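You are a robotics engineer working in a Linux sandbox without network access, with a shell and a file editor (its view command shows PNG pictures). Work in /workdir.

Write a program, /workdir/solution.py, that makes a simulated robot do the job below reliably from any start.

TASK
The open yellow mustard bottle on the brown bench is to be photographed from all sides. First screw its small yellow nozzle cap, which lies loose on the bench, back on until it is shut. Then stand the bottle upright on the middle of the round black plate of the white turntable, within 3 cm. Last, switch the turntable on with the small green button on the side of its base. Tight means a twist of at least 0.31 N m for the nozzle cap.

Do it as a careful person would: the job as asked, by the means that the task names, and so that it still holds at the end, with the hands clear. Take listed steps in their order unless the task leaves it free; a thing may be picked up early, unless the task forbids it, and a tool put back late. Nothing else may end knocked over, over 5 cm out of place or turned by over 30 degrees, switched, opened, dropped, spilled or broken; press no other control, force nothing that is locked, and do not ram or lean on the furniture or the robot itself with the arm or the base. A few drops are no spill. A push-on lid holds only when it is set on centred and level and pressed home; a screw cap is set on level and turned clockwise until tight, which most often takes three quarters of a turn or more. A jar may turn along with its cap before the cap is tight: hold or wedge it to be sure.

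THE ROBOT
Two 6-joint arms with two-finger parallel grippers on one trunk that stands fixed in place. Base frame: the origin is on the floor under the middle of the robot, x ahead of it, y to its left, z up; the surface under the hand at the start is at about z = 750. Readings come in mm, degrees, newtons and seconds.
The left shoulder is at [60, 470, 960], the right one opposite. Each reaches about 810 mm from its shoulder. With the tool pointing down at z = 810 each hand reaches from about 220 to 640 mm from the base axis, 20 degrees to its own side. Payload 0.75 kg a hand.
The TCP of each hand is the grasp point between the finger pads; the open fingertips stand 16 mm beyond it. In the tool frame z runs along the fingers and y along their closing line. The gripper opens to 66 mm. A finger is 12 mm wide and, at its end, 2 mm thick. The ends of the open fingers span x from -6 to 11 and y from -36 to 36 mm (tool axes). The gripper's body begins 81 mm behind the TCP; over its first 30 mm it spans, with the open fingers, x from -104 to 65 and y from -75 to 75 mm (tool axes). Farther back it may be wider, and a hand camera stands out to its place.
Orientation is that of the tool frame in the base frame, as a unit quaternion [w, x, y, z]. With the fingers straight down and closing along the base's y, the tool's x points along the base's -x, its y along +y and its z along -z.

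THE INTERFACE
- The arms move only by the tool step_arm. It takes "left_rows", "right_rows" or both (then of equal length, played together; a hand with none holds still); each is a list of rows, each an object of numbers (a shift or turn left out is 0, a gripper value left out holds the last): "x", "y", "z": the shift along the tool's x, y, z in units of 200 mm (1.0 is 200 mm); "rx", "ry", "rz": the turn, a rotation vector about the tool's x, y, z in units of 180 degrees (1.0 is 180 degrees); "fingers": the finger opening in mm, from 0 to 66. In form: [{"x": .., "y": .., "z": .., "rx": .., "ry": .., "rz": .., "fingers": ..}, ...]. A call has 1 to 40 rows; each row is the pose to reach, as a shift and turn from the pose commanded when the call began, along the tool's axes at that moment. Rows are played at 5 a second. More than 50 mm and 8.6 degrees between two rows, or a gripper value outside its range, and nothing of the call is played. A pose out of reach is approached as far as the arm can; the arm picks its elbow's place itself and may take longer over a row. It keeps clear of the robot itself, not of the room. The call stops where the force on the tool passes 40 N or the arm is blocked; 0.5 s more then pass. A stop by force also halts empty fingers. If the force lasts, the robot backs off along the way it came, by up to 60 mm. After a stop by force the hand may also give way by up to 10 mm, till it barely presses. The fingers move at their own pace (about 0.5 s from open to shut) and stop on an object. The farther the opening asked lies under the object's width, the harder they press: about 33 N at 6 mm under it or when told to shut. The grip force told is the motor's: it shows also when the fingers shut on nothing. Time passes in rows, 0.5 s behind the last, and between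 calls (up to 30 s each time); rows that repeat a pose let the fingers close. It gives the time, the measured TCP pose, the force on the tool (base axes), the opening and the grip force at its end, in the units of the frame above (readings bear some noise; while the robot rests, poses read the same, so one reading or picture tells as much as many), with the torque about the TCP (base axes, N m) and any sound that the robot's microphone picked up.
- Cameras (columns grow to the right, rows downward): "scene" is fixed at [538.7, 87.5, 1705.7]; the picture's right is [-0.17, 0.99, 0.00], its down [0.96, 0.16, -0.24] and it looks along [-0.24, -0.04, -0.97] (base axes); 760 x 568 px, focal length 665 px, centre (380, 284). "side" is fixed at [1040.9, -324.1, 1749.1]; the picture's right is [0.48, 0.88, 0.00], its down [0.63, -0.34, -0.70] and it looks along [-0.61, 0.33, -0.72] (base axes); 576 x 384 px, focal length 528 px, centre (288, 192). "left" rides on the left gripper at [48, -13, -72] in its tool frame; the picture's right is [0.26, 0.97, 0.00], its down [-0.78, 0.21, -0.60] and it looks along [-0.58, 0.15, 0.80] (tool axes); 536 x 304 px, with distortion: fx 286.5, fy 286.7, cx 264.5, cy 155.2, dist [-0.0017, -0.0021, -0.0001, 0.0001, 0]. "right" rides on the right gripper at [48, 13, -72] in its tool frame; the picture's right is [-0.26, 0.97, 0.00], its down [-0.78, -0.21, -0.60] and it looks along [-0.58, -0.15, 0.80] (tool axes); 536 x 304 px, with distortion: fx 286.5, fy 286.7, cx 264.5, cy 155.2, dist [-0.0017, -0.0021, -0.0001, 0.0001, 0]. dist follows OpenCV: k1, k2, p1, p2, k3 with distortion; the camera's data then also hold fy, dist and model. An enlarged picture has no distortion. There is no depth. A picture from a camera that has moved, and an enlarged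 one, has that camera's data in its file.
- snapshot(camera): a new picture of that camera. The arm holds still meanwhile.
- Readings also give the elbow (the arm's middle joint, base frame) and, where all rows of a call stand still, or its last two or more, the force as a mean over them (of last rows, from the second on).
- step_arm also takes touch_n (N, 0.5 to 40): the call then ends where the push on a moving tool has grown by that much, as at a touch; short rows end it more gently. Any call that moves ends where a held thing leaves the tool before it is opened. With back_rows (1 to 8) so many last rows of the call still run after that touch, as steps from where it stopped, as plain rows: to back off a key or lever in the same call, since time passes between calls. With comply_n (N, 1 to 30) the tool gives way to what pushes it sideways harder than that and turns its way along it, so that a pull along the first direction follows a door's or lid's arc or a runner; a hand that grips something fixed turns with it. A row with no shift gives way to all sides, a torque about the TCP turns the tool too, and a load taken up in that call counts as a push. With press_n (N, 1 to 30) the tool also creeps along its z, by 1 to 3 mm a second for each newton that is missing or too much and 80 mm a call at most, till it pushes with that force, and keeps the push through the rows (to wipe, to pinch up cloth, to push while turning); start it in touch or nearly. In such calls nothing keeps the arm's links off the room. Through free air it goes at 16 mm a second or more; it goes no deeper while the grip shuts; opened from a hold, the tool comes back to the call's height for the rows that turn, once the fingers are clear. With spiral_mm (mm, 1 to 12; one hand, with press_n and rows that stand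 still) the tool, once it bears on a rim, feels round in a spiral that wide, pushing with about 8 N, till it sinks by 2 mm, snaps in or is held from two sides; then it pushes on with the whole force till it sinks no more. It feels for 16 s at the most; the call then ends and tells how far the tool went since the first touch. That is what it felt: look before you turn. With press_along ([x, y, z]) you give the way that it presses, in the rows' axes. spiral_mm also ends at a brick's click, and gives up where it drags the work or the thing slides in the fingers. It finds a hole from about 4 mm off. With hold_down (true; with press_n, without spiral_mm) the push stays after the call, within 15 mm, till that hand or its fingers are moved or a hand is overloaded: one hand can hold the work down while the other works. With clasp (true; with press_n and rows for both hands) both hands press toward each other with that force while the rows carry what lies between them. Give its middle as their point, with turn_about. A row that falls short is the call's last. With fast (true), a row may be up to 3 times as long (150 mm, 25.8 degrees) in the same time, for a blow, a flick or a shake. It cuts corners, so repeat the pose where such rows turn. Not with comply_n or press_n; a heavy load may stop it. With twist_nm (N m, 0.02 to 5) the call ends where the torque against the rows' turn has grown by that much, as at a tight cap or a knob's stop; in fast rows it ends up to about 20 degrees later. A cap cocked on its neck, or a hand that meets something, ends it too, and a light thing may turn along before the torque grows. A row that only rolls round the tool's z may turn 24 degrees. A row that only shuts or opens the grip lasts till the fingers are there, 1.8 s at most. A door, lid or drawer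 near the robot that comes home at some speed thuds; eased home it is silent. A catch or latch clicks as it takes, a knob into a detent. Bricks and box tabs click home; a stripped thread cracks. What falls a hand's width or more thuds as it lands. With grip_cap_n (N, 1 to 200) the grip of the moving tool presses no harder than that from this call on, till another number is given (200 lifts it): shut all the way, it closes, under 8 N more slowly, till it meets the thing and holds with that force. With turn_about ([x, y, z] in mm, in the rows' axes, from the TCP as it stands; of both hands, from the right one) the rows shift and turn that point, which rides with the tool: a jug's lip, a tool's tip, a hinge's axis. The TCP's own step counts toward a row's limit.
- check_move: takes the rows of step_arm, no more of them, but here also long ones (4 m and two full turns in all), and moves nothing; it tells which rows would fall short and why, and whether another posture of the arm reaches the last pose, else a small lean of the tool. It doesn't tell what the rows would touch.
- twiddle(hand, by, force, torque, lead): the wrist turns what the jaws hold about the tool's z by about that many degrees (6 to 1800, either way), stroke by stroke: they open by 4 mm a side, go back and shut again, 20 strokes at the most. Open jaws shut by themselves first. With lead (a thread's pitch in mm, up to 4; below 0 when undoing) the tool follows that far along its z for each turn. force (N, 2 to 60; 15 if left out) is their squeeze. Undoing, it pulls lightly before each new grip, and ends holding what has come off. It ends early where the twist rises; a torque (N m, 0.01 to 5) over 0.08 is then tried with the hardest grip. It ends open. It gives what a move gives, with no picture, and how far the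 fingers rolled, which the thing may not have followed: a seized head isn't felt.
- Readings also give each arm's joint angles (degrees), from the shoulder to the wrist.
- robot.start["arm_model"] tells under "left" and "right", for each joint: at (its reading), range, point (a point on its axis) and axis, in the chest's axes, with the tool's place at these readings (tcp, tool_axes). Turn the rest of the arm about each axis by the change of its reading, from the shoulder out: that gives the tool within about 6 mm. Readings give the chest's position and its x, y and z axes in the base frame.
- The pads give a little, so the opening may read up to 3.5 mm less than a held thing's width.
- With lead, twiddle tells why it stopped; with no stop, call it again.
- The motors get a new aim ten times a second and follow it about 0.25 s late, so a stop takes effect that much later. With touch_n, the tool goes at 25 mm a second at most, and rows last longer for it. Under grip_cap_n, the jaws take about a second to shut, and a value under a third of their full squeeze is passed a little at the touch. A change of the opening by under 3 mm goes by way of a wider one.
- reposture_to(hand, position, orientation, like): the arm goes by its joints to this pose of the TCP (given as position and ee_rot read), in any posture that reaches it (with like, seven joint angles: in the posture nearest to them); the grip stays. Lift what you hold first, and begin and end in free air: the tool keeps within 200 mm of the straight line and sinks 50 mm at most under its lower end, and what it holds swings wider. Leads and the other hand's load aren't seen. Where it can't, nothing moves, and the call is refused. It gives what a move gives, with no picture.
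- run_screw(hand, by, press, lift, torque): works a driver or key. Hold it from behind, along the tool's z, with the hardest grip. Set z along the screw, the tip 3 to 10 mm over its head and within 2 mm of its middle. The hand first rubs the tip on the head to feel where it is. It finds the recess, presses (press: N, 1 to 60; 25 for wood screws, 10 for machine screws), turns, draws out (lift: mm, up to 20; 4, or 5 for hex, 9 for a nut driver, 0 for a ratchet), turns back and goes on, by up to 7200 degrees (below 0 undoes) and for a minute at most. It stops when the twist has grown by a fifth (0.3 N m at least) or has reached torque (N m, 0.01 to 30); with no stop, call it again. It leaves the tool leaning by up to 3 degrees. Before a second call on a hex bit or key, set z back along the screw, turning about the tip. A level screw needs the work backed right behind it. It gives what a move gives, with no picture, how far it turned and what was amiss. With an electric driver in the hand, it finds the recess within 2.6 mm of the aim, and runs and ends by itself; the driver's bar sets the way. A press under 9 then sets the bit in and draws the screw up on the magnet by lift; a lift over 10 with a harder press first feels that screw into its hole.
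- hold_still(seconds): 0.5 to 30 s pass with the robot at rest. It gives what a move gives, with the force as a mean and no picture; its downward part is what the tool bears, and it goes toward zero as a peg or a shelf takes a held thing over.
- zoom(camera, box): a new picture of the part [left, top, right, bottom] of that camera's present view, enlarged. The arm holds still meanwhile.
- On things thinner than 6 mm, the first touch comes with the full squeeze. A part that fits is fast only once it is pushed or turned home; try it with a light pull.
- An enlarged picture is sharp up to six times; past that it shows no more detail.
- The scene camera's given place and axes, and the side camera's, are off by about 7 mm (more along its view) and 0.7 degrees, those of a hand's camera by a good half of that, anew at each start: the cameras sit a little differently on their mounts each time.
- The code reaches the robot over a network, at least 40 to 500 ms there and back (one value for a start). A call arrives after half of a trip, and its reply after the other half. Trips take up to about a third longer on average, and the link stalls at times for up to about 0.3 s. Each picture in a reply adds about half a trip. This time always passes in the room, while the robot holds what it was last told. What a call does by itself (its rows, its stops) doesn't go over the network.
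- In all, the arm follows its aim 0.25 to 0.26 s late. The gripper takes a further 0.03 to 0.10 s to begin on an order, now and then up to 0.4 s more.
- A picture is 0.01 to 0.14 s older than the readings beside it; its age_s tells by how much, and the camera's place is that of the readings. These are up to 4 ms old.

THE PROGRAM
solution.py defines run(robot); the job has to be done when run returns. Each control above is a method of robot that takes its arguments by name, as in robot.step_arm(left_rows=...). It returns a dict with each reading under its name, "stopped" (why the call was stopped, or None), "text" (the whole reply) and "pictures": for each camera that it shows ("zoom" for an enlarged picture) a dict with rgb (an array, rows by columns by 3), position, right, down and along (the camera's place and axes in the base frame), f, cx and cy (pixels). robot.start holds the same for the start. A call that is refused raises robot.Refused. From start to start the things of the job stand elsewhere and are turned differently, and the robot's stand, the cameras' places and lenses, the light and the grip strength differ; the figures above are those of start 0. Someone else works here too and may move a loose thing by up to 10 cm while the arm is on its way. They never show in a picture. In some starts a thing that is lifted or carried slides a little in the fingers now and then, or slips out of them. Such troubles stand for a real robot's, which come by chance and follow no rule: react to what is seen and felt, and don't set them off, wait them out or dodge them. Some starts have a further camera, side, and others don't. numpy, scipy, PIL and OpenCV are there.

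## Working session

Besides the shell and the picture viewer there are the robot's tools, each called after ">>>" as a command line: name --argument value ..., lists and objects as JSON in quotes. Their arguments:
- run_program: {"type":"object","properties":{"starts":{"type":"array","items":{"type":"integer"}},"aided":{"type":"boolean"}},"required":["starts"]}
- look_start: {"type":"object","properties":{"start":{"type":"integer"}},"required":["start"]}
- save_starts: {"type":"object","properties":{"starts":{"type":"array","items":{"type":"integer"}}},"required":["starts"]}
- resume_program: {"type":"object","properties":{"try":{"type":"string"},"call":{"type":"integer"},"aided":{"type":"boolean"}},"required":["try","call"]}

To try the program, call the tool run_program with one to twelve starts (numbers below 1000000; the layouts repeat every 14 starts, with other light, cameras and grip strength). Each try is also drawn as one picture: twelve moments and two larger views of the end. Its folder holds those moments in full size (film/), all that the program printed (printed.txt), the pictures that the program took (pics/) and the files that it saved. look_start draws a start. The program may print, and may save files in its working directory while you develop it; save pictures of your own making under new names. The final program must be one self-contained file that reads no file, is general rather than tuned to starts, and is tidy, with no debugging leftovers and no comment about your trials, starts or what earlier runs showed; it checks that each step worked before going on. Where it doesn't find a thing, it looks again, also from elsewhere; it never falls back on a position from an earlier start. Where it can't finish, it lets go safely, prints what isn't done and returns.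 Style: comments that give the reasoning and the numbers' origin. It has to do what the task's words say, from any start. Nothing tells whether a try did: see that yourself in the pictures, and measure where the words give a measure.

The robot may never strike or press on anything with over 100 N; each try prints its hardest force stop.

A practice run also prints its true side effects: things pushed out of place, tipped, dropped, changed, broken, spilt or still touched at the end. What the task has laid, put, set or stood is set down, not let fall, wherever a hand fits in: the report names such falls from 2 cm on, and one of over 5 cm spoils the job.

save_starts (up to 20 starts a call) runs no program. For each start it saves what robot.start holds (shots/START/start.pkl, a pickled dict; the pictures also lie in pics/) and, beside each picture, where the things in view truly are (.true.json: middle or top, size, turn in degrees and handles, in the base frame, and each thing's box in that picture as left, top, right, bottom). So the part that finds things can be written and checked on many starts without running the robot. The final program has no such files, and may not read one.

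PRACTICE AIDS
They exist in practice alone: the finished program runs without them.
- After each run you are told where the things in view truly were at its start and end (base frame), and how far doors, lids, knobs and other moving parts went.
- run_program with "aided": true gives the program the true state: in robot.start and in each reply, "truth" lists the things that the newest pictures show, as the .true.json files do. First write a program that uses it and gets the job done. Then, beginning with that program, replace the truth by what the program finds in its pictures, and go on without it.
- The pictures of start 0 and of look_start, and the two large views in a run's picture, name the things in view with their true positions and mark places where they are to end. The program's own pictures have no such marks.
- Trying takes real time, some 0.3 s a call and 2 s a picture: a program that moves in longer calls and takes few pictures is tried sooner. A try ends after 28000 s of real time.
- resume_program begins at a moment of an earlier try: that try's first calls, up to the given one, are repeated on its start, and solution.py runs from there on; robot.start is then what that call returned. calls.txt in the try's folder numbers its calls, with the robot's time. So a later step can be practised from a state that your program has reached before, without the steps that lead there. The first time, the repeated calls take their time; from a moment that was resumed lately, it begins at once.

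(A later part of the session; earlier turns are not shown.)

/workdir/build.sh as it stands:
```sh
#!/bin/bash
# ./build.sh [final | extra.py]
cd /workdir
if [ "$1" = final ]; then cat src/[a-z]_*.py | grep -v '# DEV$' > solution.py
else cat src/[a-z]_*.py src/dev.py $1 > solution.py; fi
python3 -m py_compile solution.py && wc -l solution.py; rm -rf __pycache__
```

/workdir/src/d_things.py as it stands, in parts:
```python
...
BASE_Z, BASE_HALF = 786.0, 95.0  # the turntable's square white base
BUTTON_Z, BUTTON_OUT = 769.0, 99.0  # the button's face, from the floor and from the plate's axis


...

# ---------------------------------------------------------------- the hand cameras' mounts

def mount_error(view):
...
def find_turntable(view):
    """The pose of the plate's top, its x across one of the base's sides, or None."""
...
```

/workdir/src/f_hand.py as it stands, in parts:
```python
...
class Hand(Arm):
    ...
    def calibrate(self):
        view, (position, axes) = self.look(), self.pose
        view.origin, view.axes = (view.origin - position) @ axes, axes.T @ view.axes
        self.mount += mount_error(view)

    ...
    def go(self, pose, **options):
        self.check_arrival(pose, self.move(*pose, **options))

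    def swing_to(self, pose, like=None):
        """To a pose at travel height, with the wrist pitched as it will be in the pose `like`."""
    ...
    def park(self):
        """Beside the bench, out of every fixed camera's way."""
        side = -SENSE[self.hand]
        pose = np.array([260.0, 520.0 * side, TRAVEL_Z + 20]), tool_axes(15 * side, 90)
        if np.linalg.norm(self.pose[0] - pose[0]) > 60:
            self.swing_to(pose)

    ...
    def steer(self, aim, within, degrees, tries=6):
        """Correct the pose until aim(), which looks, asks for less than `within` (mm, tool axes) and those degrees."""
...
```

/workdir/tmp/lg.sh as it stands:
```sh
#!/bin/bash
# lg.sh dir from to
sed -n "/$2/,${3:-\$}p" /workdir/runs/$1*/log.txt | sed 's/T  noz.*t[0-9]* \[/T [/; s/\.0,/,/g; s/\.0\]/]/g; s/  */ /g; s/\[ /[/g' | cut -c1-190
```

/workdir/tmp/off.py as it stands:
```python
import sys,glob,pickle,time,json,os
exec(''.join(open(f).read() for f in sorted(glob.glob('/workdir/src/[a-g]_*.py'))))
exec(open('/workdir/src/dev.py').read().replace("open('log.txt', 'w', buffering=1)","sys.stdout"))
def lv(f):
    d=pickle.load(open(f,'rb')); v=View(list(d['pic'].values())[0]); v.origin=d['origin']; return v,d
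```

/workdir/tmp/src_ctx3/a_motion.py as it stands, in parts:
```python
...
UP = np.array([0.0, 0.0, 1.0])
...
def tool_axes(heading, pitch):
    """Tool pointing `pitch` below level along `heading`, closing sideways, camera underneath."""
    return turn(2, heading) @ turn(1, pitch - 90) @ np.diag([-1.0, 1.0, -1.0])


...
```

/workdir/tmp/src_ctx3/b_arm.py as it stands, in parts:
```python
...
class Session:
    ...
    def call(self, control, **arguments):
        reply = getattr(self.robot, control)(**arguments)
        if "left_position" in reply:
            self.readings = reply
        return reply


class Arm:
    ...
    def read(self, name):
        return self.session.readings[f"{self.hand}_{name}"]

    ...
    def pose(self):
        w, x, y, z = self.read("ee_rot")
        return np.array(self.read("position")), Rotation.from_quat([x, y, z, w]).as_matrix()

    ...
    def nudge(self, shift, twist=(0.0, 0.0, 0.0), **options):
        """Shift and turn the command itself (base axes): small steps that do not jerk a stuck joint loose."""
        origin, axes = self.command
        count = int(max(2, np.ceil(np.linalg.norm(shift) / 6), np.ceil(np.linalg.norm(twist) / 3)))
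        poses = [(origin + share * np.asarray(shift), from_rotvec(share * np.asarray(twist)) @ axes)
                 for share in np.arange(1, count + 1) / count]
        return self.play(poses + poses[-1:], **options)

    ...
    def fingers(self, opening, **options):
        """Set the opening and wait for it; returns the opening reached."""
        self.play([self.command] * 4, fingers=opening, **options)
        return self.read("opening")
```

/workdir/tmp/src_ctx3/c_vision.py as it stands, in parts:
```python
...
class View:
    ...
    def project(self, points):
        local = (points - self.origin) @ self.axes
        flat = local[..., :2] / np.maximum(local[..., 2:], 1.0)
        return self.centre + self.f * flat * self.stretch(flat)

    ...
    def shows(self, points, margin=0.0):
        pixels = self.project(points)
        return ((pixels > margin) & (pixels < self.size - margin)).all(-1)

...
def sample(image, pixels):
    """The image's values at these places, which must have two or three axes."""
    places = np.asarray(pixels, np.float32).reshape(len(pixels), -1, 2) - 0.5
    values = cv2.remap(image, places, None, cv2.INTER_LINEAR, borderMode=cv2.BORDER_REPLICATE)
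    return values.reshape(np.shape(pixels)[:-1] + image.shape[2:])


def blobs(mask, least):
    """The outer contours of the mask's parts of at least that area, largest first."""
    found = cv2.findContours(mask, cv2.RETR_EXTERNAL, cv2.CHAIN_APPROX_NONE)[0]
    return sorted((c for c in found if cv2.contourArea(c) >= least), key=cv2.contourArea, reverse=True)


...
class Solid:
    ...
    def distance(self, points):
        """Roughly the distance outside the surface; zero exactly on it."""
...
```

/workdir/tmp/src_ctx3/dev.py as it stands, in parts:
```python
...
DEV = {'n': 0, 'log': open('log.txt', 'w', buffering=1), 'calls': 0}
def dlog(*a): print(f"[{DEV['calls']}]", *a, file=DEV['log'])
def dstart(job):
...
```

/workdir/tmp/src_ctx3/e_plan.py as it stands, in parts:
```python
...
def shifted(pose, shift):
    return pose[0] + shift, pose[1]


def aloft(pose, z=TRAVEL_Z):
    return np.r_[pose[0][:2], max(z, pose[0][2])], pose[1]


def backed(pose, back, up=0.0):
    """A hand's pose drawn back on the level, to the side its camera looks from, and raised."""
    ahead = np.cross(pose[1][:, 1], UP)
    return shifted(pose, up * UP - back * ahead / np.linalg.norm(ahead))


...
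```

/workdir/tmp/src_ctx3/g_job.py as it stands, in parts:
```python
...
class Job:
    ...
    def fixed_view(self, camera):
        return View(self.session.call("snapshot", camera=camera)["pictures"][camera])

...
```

View /workdir/tmp/m0.png

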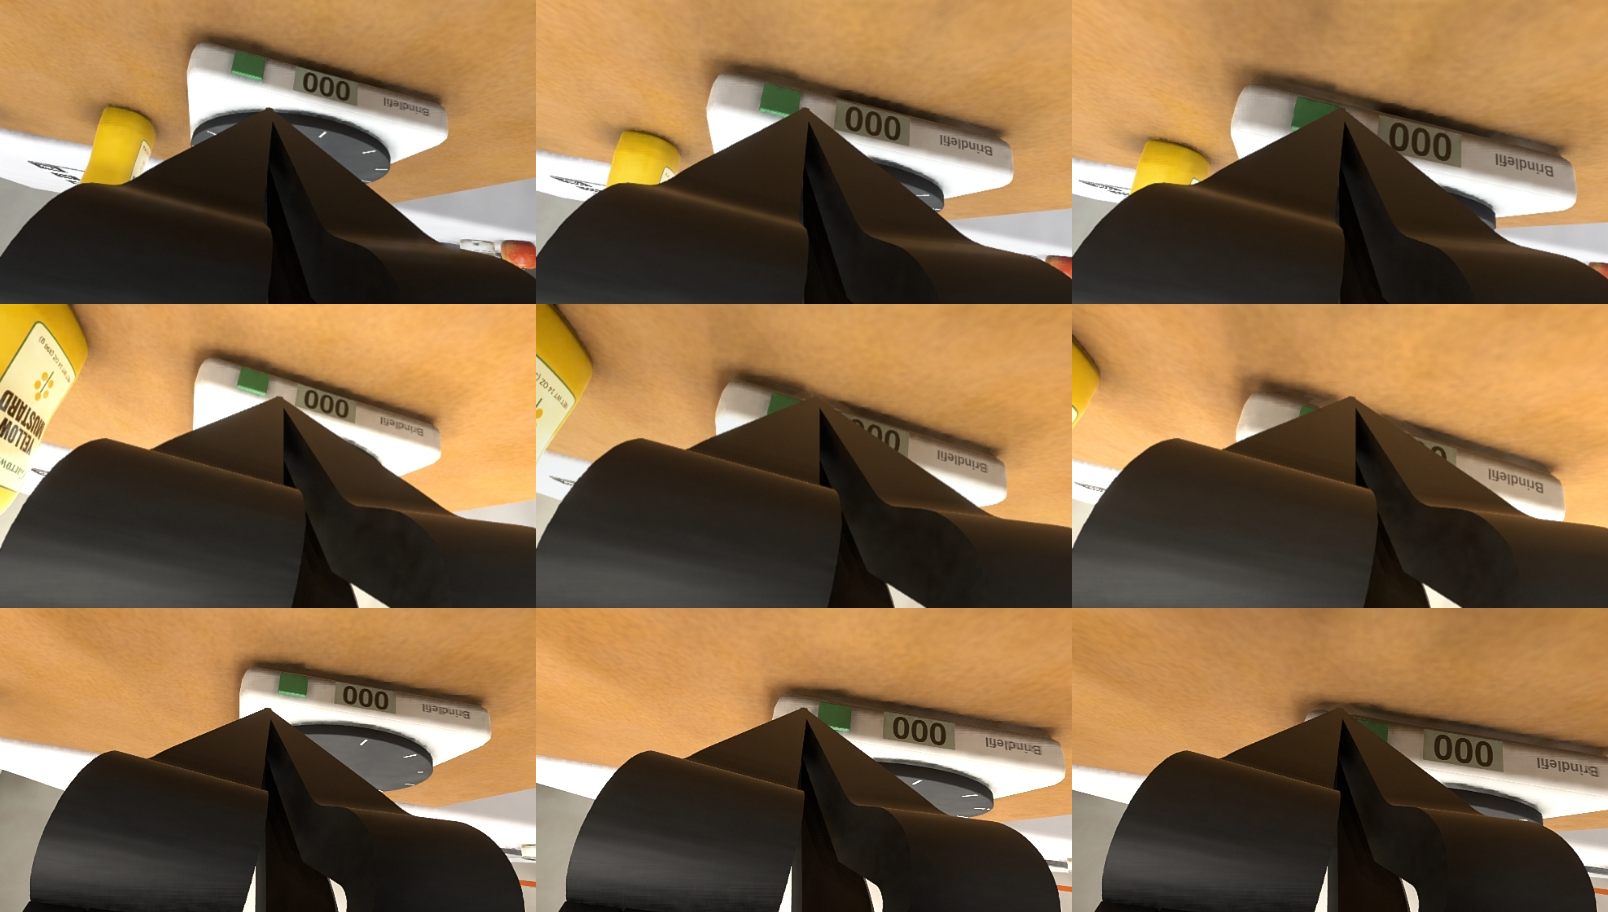

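```bash
cd /workdir; cat > tmp/an3.py <<'EOF'
exec(open('/workdir/tmp/off.py').read())
outs=[]
for f in ('runs/030_start0/f010.pkl','runs/030_start0/f012.pkl','runs/030_start7/f009.pkl','runs/030_start10/f009.pkl'):
    v,d=lv(f); face=d['face']
    # rectify on the plane x = face x
    Y,Z=np.meshgrid(np.arange(170,-70,-0.2),np.arange(40,-40,-0.2))
    P=np.dstack([np.full(Y.shape,face[0]),face[1]+Y,face[2]+Z])
    im=sample(v.rgb,v.project(P)); outs.append(im)
    r,g,b=im.transpose(2,0,1); m=((g>1.2*r)&(g>1.2*b)).astype(np.uint8)
    c=blobs(m,500)[0]; print(f, cv2.minAreaRect(c), np.median(im[m>0],axis=0), v.origin-face)
Image.fromarray(np.vstack(outs).astype(np.uint8)).save('tmp/v.png')
EOF
python3 tmp/an3.py; grep -h -o '"name": "turntable button"[^}]*' shots/*/pics/000_{scene,side}.true.json | cut -c1-250 | head -12
```

```text
runs/030_start0/f010.pkl ((882.5, 216.5), (87.0, 101.0), 90.0) [59.  88.3 50. ] [-156.5  -12.1  107.5]
runs/030_start0/f012.pkl ((879.0, 212.0), (86.0, 100.0), 90.0) [59.4 88.6 49.3] [-135.8  -12.6   73.2]
runs/030_start7/f009.pkl ((864.8424682617188, 163.6235809326172), (92.26066589355469, 77.62232208251953), 2.489553213119507) [71.5 99.3 51.3] [-155.9  -13.2  111. ]
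runs/030_start10/f009.pkl ((719.4652099609375, 219.88427734375), (82.15208435058594, 100.02360534667969), 84.5596694946289) [61.  85.5 44. ] [-163.2  -11.1  112.9]
"name": "turntable button", "centre": [373.0, 142.0, 769.0], "handles": [[371.0, 142.0, 769.0]], "moves": "slides", "axis": [1.0, 0.0, 0.0], "now": -0.0, "shut_open": [0.0, 2.0], "box": [430, 334, 444, 339]
"name": "turntable button", "centre": [373.0, 42.0, 769.0], "handles": [[371.0, 42.0, 769.0]], "moves": "slides", "axis": [1.0, 0.0, 0.0], "now": -0.0, "shut_open": [0.0, 2.0]
"name": "turntable button", "centre": [423.0, 142.0, 769.0], "handles": [[421.0, 142.0, 769.0]], "moves": "slides", "axis": [1.0, 0.0, 0.0], "now": -0.0, "shut_open": [0.0, 2.0]
"name": "turntable button", "centre": [373.0, 42.0, 769.0], "handles": [[371.0, 42.0, 769.0]], "moves": "slides", "axis": [1.0, 0.0, 0.0], "now": -0.0, "shut_open": [0.0, 2.0], "box": [432, 358, 448, 363]
"name": "turntable button", "centre": [473.0, 92.0, 769.0], "handles": [[471.0, 92.0, 769.0]], "moves": "slides", "axis": [1.0, 0.0, 0.0], "now": -0.0, "shut_open": [0.0, 2.0], "box": [346, 254, 358, 261]
"name": "turntable button", "centre": [373.0, 142.0, 769.0], "handles": [[371.0, 142.0, 769.0]], "moves": "slides", "axis": [1.0, 0.0, 0.0], "now": -0.0, "shut_open": [0.0, 2.0], "box": [409, 315, 423, 326]
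"name": "turntable button", "centre": [373.0, 42.0, 769.0], "handles": [[371.0, 42.0, 769.0]], "moves": "slides", "axis": [1.0, 0.0, 0.0], "now": -0.0, "shut_open": [0.0, 2.0], "box": [474, 325, 486, 342]
"name": "turntable button", "centre": [373.0, 92.0, 769.0], "handles": [[371.0, 92.0, 769.0]], "moves": "slides", "axis": [1.0, 0.0, 0.0], "now": -0.0, "shut_open": [0.0, 2.0]
"name": "turntable button", "centre": [323.0, 142.0, 769.0], "handles": [[321.0, 142.0, 769.0]], "moves": "slides", "axis": [1.0, 0.0, 0.0], "now": -0.0, "shut_open": [0.0, 2.0], "box": [279, 283, 294, 292]
"name": "turntable button", "centre": [373.0, 142.0, 769.0], "handles": [[371.0, 142.0, 769.0]], "moves": "slides", "axis": [1.0, 0.0, 0.0], "now": -0.0, "shut_open": [0.0, 2.0]
"name": "turntable button", "centre": [423.0, 142.0, 769.0], "handles": [[421.0, 142.0, 769.0]], "moves": "slides", "axis": [1.0, 0.0, 0.0], "now": -0.0, "shut_open": [0.0, 2.0]
"name": "turntable button", "centre": [373.0, 92.0, 769.0], "handles": [[371.0, 92.0, 769.0]], "moves": "slides", "axis": [1.0, 0.0, 0.0], "now": -0.0, "shut_open": [0.0, 2.0], "box": [412, 299, 421, 310]
```

View /workdir/tmp/v.png

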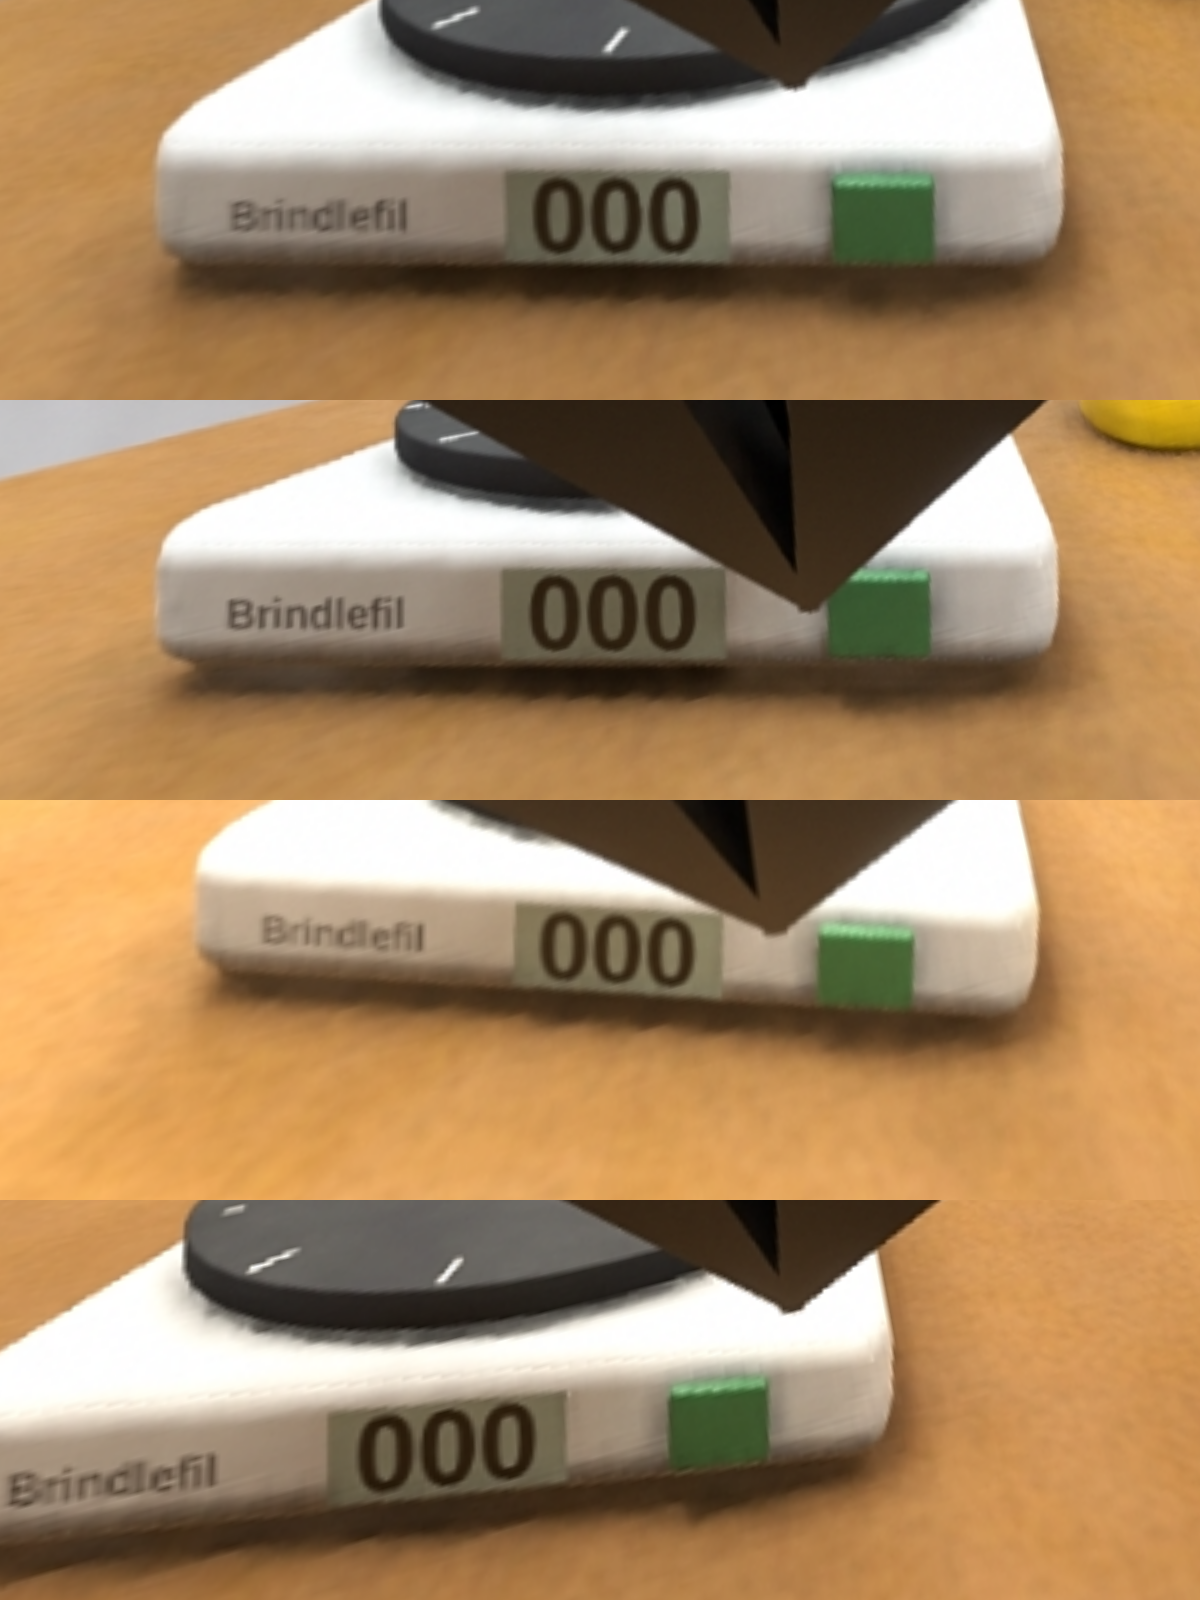

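```bash
cd /workdir; python3 - <<'EOF'
p='/workdir/src/d_things.py'
s=open(p).read()
s=s.replace('''BUTTON_Z, BUTTON_OUT = 769.0, 99.0  # the button's face, from the floor and from the plate's axis
''','''BUTTON = np.array([-99.0, -58.0, -28.0])  # the middle of the button's face from that of the plate, x into the face
BUTTON_WIDTH, BUTTON_HEIGHT = 20.5, 16.0
''')
s=s.replace('''# ---------------------------------------------------------------- the hand cameras' mounts
''','''def find_button(view, guess):
    """The pose of the green button's face, x pointing into it, near `guess`, or None. Its width tells its distance."""
    across, down = np.meshgrid(np.arange(-130, 130, 0.25), np.arange(60, -60, -0.25))
    plane = guess[0] + np.dstack([0 * across, across, down]) @ guess[1].T
    red, green, blue = cv2.GaussianBlur(sample(view.rgb, view.project(plane)), (0, 0), 1.5).transpose(2, 0, 1)
    # It has 1.4 times as much green as red or blue, the grey round it and the display 0.9 to 1.05 times.
    mask = (green > 1.15 * np.maximum(red, blue)) & view.shows(plane, 2)
    for blob in blobs(mask.astype(np.uint8), 120 / 0.25**2):
        corners = cv2.boxPoints(cv2.minAreaRect(blob))
        low = corners[np.argsort(corners[:, 1])[2:]]  # the lower edge is the face's own; over the upper one its top shows
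        width, area = np.linalg.norm(low[0] - low[1]) / 4, cv2.contourArea(blob) / 16
        if 14 < width < 30 and 0.65 < area / width**2 < 1.1 and cv2.contourArea(blob) > 0.85 * cv2.contourArea(corners):
            edge = sample(plane.astype(np.float32), low.mean(0)[None] + 0.5)[0]
            dbutton(view, width, area)  # DEV
            return view.origin + (edge - view.origin) * BUTTON_WIDTH / width + BUTTON_HEIGHT / 2 * UP, guess[1]
    return None


# ---------------------------------------------------------------- the hand cameras' mounts
''')
open(p,'w').write(s)
p='/workdir/src/dev.py'
s=open(p).read()
s+='''
def dbutton(view, width, area):
    n = DEV['calls']; Image.fromarray(view.rgb.astype(np.uint8)).save(f'f{n:03d}.png')
    dlog('    button w', round(float(width), 1), 'aspect', round(float(area / width ** 2), 2))
def dparts(s, tag=''):
    if not DEV['aided']: return
    T = {}
    for cam in ('left', 'scene'):
        for t in s.call('snapshot', camera=cam).get('truth') or []: T.setdefault(t['name'], t)
    dlog('   T', tag, *[(n, T[n].get('centre'), T[n].get('now')) for n in ('turntable button', 'turntable plate') if n in T])
'''
open(p,'w').write(s)
EOF
cat > tmp/e16.py <<'EOF'

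def run(robot):
    job = Job(robot); dstart(job)
    job.park(); L = job.left; L.calibrate()
    plate = find_turntable(job.fixed_view('scene'))
    button = shifted(plate, plate[1] @ BUTTON)
    def touch():
        axes = button[1] @ tool_axes(0, 55)
        return button[0] - axes @ (1, 0, 16), axes
    def aim(back, up):
        nonlocal button
        button = find_button(L.look(), button)
        dlog('button', button[0])
        return backed(touch(), back, up)
    look = backed(touch(), 70, 70)
    L.swing_to(aloft(look), touch())
    L.go(look)
    L.go(aim(45, 25), step=15)
    L.go(aim(20, 3), step=10)
    L.steer(lambda: aim(18, 0), (2.5, 2, 2.5), 2)
    L.fingers(0)
    L.go(backed(touch(), 6), step=6)
    dparts(job.session)
    ahead = button[1][:, 0]
    for k in range(10):
        L.nudge(2 * ahead)
        dlog('push', (L.pose[0] - touch()[0]), L.command[0] - L.pose[0], L.read('contact_force'))
        dparts(job.session)
    L.go(backed(touch(), 30), step=10)
    for k in range(3):
        o = job.session.call('hold_still', seconds=1); dlog(o['time']); dparts(job.session)
EOF
./build.sh tmp/e16.py
```

```text
1293 solution.py
```

>>> run_program --starts '[0,10,4]' --aided true

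```text
start 0: the program ran to its end; ended at 51 s after 56 calls; force stops 0; side effects: none; picture: runs/031_start0/film.png
truly, at the start (base frame, mm): mustard bottle middle [573.0, 27.0, 830.0], turned 180.0 degrees; photo turntable top [470.0, 200.0, 797.0], turned 0.0 degrees; turntable button middle [373.0, 142.0, 769.0], slid to -0.0 (shut 0.0, open 2.0); nozzle cap middle [400.0, -98.0, 767.0], turned 180.0 degrees; turntable plate middle [470.0, 200.0, 793.0], turned to -0.0 degrees (shut 0.0, open 90.0); photo turntable middle [470.0, 200.0, 768.0], turned -90.0 degrees; battery pack middle [576.0, 200.0, 769.0], turned -90.0 degrees; soup can middle [620.0, -198.0, 801.0], turned 180.0 degrees
truly, at the end (base frame, mm): mustard bottle middle [573.0, 27.0, 830.0], turned 180.0 degrees; photo turntable top [480.0, 198.0, 797.0], turned -2.0 degrees; turntable button middle [389.0, 132.0, 769.0], slid to -0.0 (shut 0.0, open 2.0); turntable plate middle [480.0, 198.0, 793.0], turned to 712.9 degrees (shut 0.0, open 90.0); photo turntable middle [480.0, 198.0, 768.0], turned -85.0 degrees; nozzle cap middle [400.0, -98.0, 767.0], turned 180.0 degrees; battery pack middle [586.0, 207.0, 769.0], turned -85.0 degrees; soup can middle [620.0, -198.0, 801.0], turned 180.0 degrees
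truly, parts that move: turntable button slides from 0 (shut) to 2 (open) mm: -0 at the start, -0 to 2 on the way, -0 at the end; turntable plate turns from 0 (shut) to 90 (open) degrees: -0 at the start, -0 to 712.9 on the way, 712.9 at the end

start 10: the program ran to its end; ended at 51 s after 67 calls; force stops 0; side effects: none; picture: runs/031_start10/film.png
truly, at the start (base frame, mm): mustard bottle middle [316.0, -46.0, 830.0], turned 180.0 degrees; photo turntable top [520.0, 200.0, 797.0], turned 0.0 degrees; turntable button middle [423.0, 142.0, 769.0], slid to -0.0 (shut 0.0, open 2.0); turntable plate middle [520.0, 200.0, 793.0], turned to -0.0 degrees (shut 0.0, open 90.0); nozzle cap middle [319.0, -130.0, 767.0], turned 180.0 degrees; photo turntable middle [520.0, 200.0, 768.0], turned -90.0 degrees; battery pack middle [626.0, 200.0, 769.0], turned -90.0 degrees; soup can middle [539.0, -230.0, 801.0], turned 180.0 degrees
truly, at the end (base frame, mm): mustard bottle middle [316.0, -46.0, 830.0], turned 180.0 degrees; photo turntable top [532.0, 198.0, 797.0], turned -116.0 degrees; turntable button middle [441.0, 131.0, 769.0], slid to -0.0 (shut 0.0, open 2.0); photo turntable middle [532.0, 198.0, 768.0], turned -84.0 degrees; turntable plate middle [532.0, 198.0, 793.0], turned to 598.0 degrees (shut 0.0, open 90.0); battery pack middle [638.0, 208.0, 769.0], turned -84.0 degrees; nozzle cap middle [319.0, -130.0, 767.0], turned 180.0 degrees; soup can middle [539.0, -230.0, 801.0], turned 180.0 degrees
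truly, parts that move: turntable button slides from 0 (shut) to 2 (open) mm: -0 at the start, -0 to 2 on the way, -0 at the end; turntable plate turns from 0 (shut) to 90 (open) degrees: -0 at the start, -0 to 598 on the way, 598 at the end

start 4: the program ran to its end; ended at 47 s after 59 calls; force stops 0; side effects: none; picture: runs/031_start4/film.png
truly, at the start (base frame, mm): mustard bottle middle [563.0, -51.0, 830.0], turned 180.0 degrees; photo turntable top [470.0, 200.0, 797.0], turned 0.0 degrees; turntable plate middle [470.0, 200.0, 793.0], turned to -0.0 degrees (shut 0.0, open 90.0); photo turntable middle [470.0, 200.0, 768.0], turned -90.0 degrees; battery pack middle [576.0, 200.0, 769.0], turned -90.0 degrees; nozzle cap middle [400.0, -99.0, 767.0], turned 180.0 degrees
truly, at the end (base frame, mm): mustard bottle middle [563.0, -51.0, 830.0], turned 180.0 degrees; photo turntable top [480.0, 198.0, 797.0], turned -120.0 degrees; turntable plate middle [480.0, 198.0, 793.0], turned to 595.1 degrees (shut 0.0, open 90.0); photo turntable middle [480.0, 198.0, 768.0], turned -85.0 degrees; nozzle cap middle [400.0, -99.0, 767.0], turned 180.0 degrees; battery pack middle [586.0, 207.0, 769.0], turned -85.0 degrees; soup can middle [620.0, -199.0, 801.0], turned 180.0 degrees
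truly, parts that move: turntable plate turns from 0 (shut) to 90 (open) degrees: -0 at the start, -0 to 595.1 on the way, 595.1 at the end; turntable button slides from 0 (shut) to 2 (open) mm: -0 at the start, -0 to 2 on the way, -0 at the end
```

```bash
cd /workdir; for s in 0 10; do tmp/lg.sh 031_start$s 'button w' | sed "s/'turntable //g" | cut -c1-150 | head -48; done; tail -6 runs/031_start0/log.txt;  tmp/lg.sh 031_start4 'button w' | sed "s/'turntable //g" | grep -v mv | cut -c1-150 | head -26
```

```text
[8] button w 20.5 aspect 0.84
[8] button [372.2 135.7 764.5]
[9] mv l [318.5 135.9 804.1] err [-0.4 -0.1 0.9] [-0.2 -0.1 -0.2] q [67 25 118 -60 37 115] 65.8 
[10] button w 20.8 aspect 0.79
[10] button [370.6 137. 766.4]
[11] mv l [343.1 136.8 782.3] err [0.8 -0.3 -0.7] [-0. 0.3 0.4] q [63 30 115 -62 35 116] 65.8 
[12] button w 20.5 aspect 0.8
[12] button [370.7 137.7 767.1]
[12] steer [-0.1 1. 1.9] [0.2 -0.3 0.3]
[14] mv l [354.7 137.6 780.4] err [-1.6 -0.2 -0.4] [-0.2 -0.1 -0.3] q [61 30 114 -64 34 116] 0.0 
[16] T (button', [373, 142, 769], 0.4) (plate', [470, 200, 793], -0.0)
[17] TEXT step_arm heard: click
[17] push [-6.6 -0.7 -0.1] [5.7 -4.1 4.7] [-8.3, 9.5, 5.7]
[19] T (button', [374, 142, 769], 1.3) (plate', [470, 200, 793], 18.0)
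[20] push [-5.5 -1.3 -0.7] [6.6 -3.5 5.3] [-10.4, 10.7, 6.1]
[22] T (button', [375, 142, 769], 2.0) (plate', [470, 200, 793], 70.0)
[23] push [-4.8 -2.2 -1.9] [7.9 -2.6 6.5] [-12.6, 11.7, 5.2]
[25] T (button', [376, 141, 769], 2.0) (plate', [471, 200, 793], 123.7)
[26] push [-2.7 -1.8 -1.9] [7.8 -3. 6.5] [-12.1, 10.6, 6]
[28] T (button', [378, 140, 769], 2.0) (plate', [472, 199, 793], 173.9)
[29] push [-1.2 -2.2 -2. ] [8.3 -2.6 6.6] [-12.3, 10.7, 5.6]
[31] T (button', [379, 139, 769], 2.0) (plate', [473, 199, 793], 223.6)
[32] push [0.8 -2.8 -1.7] [8.3 -2. 6.3] [-11.8, 11.2, 5.7]
[34] T (button', [381, 137, 769], 2.0) (plate', [474, 199, 793], 273.5)
[35] push [3.2 -3. -1.4] [7.9 -1.8 6. ] [-12.7, 11.9, 6.4]
[37] T (button', [384, 136, 769], 2.0) (plate', [476, 199, 793], 322.9)
[38] push [4.7 -2.9 -1.3] [8.4 -1.9 5.9] [-12.1, 11, 5.7]
[40] T (button', [385, 135, 769], 2.0) (plate', [477, 198, 793], 373.8)
[41] push [6.8 -2.9 -1.8] [8.3 -1.9 6.4] [-11.9, 11.4, 6.4]
[43] T (button', [388, 133, 769], 2.0) (plate', [479, 198, 793], 423.0)
[44] push [9.5 -2.8 -1.7] [7.6 -2. 6.3] [-12.7, 12.1, 6]
[46] T (button', [390, 132, 769], 2.0) (plate', [480, 198, 793], 473.9)
[47] mv l [332.6 138.8 780.5] err [0.3 0.9 -0.3] [0.4 -0. -0.3] q [65 29 117 -64 35 118] 0.0 
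[48] 45.6
[50] T (button', [389, 132, 769], -0.0) (plate', [480, 198, 793], 578.0)
[51] 48.1
[53] T (button', [389, 132, 769], -0.0) (plate', [480, 198, 793], 637.1)
[54] 50.6
[56] T (button', [389, 132, 769], -0.0) (plate', [480, 198, 793], 697.1)
[7] button w 19.2 aspect 0.79
[7] button [427.9 170.1 758. ]
[8] mv l [374.7 169.3 797.9] err [0.2 -0.6 1.3] [0.2 -0.2 -0.5] q [56 26 118 -65 32 112] 66.0 
[9] button w 19.1 aspect 0.78
[9] button [437.7 167.5 763.7]
[10] mv l [410.2 165.7 781.2] err [0.9 -1.7 0.8] [-0.1 -0.2 -0.1] q [52 31 112 -66 30 110] 66.0 
[11] button w 20.5 aspect 0.78
[11] button [437.7 164. 764.1]
[11] steer [1.1 -1.8 3.5] [-0.2 0.2 -0. ]
[13] button w 20.9 aspect 0.78
[13] button [435.8 163.7 764.8]
[13] steer [2.8 1.1 -1.1] [-0.3 0.2 -0.1]
[15] button w 20.7 aspect 0.76
[15] button [434.8 163.4 765.4]
[15] steer [2.5 0. -3. ] [-0.2 0. 0.5]
[17] button w 20.3 aspect 0.77
[17] button [435.7 164.2 765. ]
[17] steer [-0.1 2.2 -1.1] [-0.1 0.1 0.2]
[19] button w 20.3 aspect 0.77
[19] button [436.6 164.5 764.8]
[19] steer [-3.4 0.2 -1.1] [0.2 -0.1 -0.3]
[21] button w 20.4 aspect 0.77
[21] button [436.9 164. 765. ]
[21] steer [-4. -2.7 -2.2] [0.5 -0.6 -0.6]
[23] button w 20.6 aspect 0.77
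[23] button [436.1 163.7 765. ]
[23] steer [-1.2 -2.5 -2.9] [0.3 -0.4 0.1]
[25] TEXT step_arm heard: click
[25] mv l [422. 162.7 782.2] err [0.2 -1. 3.5] [-0.5 0.1 0.6] q [51 32 110 -63 30 107] 0.0 
[27] T (button', [425, 142, 769], 2.0) (plate', [520, 200, 793], 11.9)
[28] push [-5.4 -1.2 3.1] [6.3 -1.6 5.5] [-10.6, 7.2, 7.3]
[30] T (button', [425, 141, 769], 2.0) (plate', [520, 200, 793], 50.5)
[31] push [-4.9 -1.7 2.1] [7.8 -1.1 6.5] [-12.4, 8.1, 7]
[33] T (button', [425, 141, 769], 2.0) (plate', [520, 200, 793], 89.2)
[34] push [-3.3 -2.5 2.8] [8.2 -0.3 5.8] [-13.4, 8.9, 6.2]
[36] T (button', [427, 140, 769], 2.0) (plate', [522, 199, 793], 128.3)
[37] push [-1.4 -1.8 2.5] [8.3 -1. 6.1] [-13.7, 8.4, 6.4]
[39] T (button', [429, 139, 769], 2.0) (plate', [523, 199, 793], 167.4)
[40] push [1.2 -2.2 2.1] [7.7 -0.6 6.5] [-13, 9.2, 6.5]
[42] T (button', [432, 137, 769], 2.0) (plate', [525, 199, 793], 206.3)
[43] push [3.4 -2.7 3. ] [7.5 -0.1 5.6] [-13.7, 8.7, 5.5]
[45] T (button', [434, 136, 769], 2.0) (plate', [527, 199, 793], 245.2)
[46] push [5.2 -2.8 2.9] [7.7 0. 5.7] [-13.7, 9, 5.9]
[48] T (button', [436, 135, 769], 2.0) (plate', [528, 198, 793], 284.3)
[49] push [7. -2.7 3.1] [7.9 -0.1 5.5] [-13.8, 8.4, 6]
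[51] T (button', [438, 134, 769], 2.0) (plate', [529, 198, 793], 323.2)
[52] push [9. -2.6 2.7] [7.9 -0.2 5.9] [-12.8, 8.6, 6.1]
[54] T (button', [440, 133, 769], 2.0) (plate', [530, 198, 793], 362.0)
[48] 45.6
[50]    T  ('turntable button', [389.0, 132.0, 769.0], -0.0) ('turntable plate', [480.0, 198.0, 793.0], 578.0)
[51] 48.1
[53]    T  ('turntable button', [389.0, 132.0, 769.0], -0.0) ('turntable plate', [480.0, 198.0, 793.0], 637.1)
[54] 50.6
[56]    T  ('turntable button', [389.0, 132.0, 769.0], -0.0) ('turntable plate', [480.0, 198.0, 793.0], 697.1)
[9] button w 20.9 aspect 0.83
[9] button [367.5 132.9 759.2]
[11] button w 20.9 aspect 0.78
[11] button [365. 137. 761.5]
[13] button w 20.3 aspect 0.79
[13] button [366. 137.9 762.9]
[13] steer [-1.3 -0.6 2.6] [-0.1 0. -0.2]
[15] button w 20.4 aspect 0.79
[15] button [366.7 138. 762.7]
[15] steer [-0.7 -1.2 0.2] [0.1 -0.1 -0. ]
[19] T (button', [373, 142, 769], 0.5) (plate', [470, 200, 793], -0.0)
[20] TEXT step_arm heard: click
[20] push [-7.4 1.7 -1.7] [5.3 -3.1 4.4] [-8.9, 10.9, 6.6]
[22] T (button', [375, 142, 769], 1.7) (plate', [470, 200, 793], 19.2)
[23] push [-7. 1. -2.8] [6.9 -2.4 5.5] [-10.6, 9.7, 6.7]
[25] T (plate', [470, 200, 793], 60.4)
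[26] push [-5.3 1. -2.6] [7.2 -2.4 5.3] [-12.1, 10.3, 5.7]
[28] T (plate', [471, 199, 793], 101.6)
[29] push [-4. 1.1 -2.4] [7.9 -2.5 5.1] [-11, 9, 5.8]
[31] T (button', [378, 140, 769], 2.0) (plate', [472, 199, 793], 144.1)
[32] push [-2.2 -0.2 -2.8] [8.1 -1.2 5.5] [-12.3, 10.5, 5.9]
[34] T (plate', [473, 199, 793], 185.4)
[35] push [-0.7 -0. -3.4] [8.6 -1.4 6.1] [-9.9, 6.4, 5.8]
[37] T (plate', [474, 199, 793], 226.7)
[38] push [1.7 0.4 -4.2] [8.2 -1.8 6.9] [-11.8, 9.9, 6]
[40] T (button', [384, 136, 769], 2.0) (plate', [476, 199, 793], 268.2)
```

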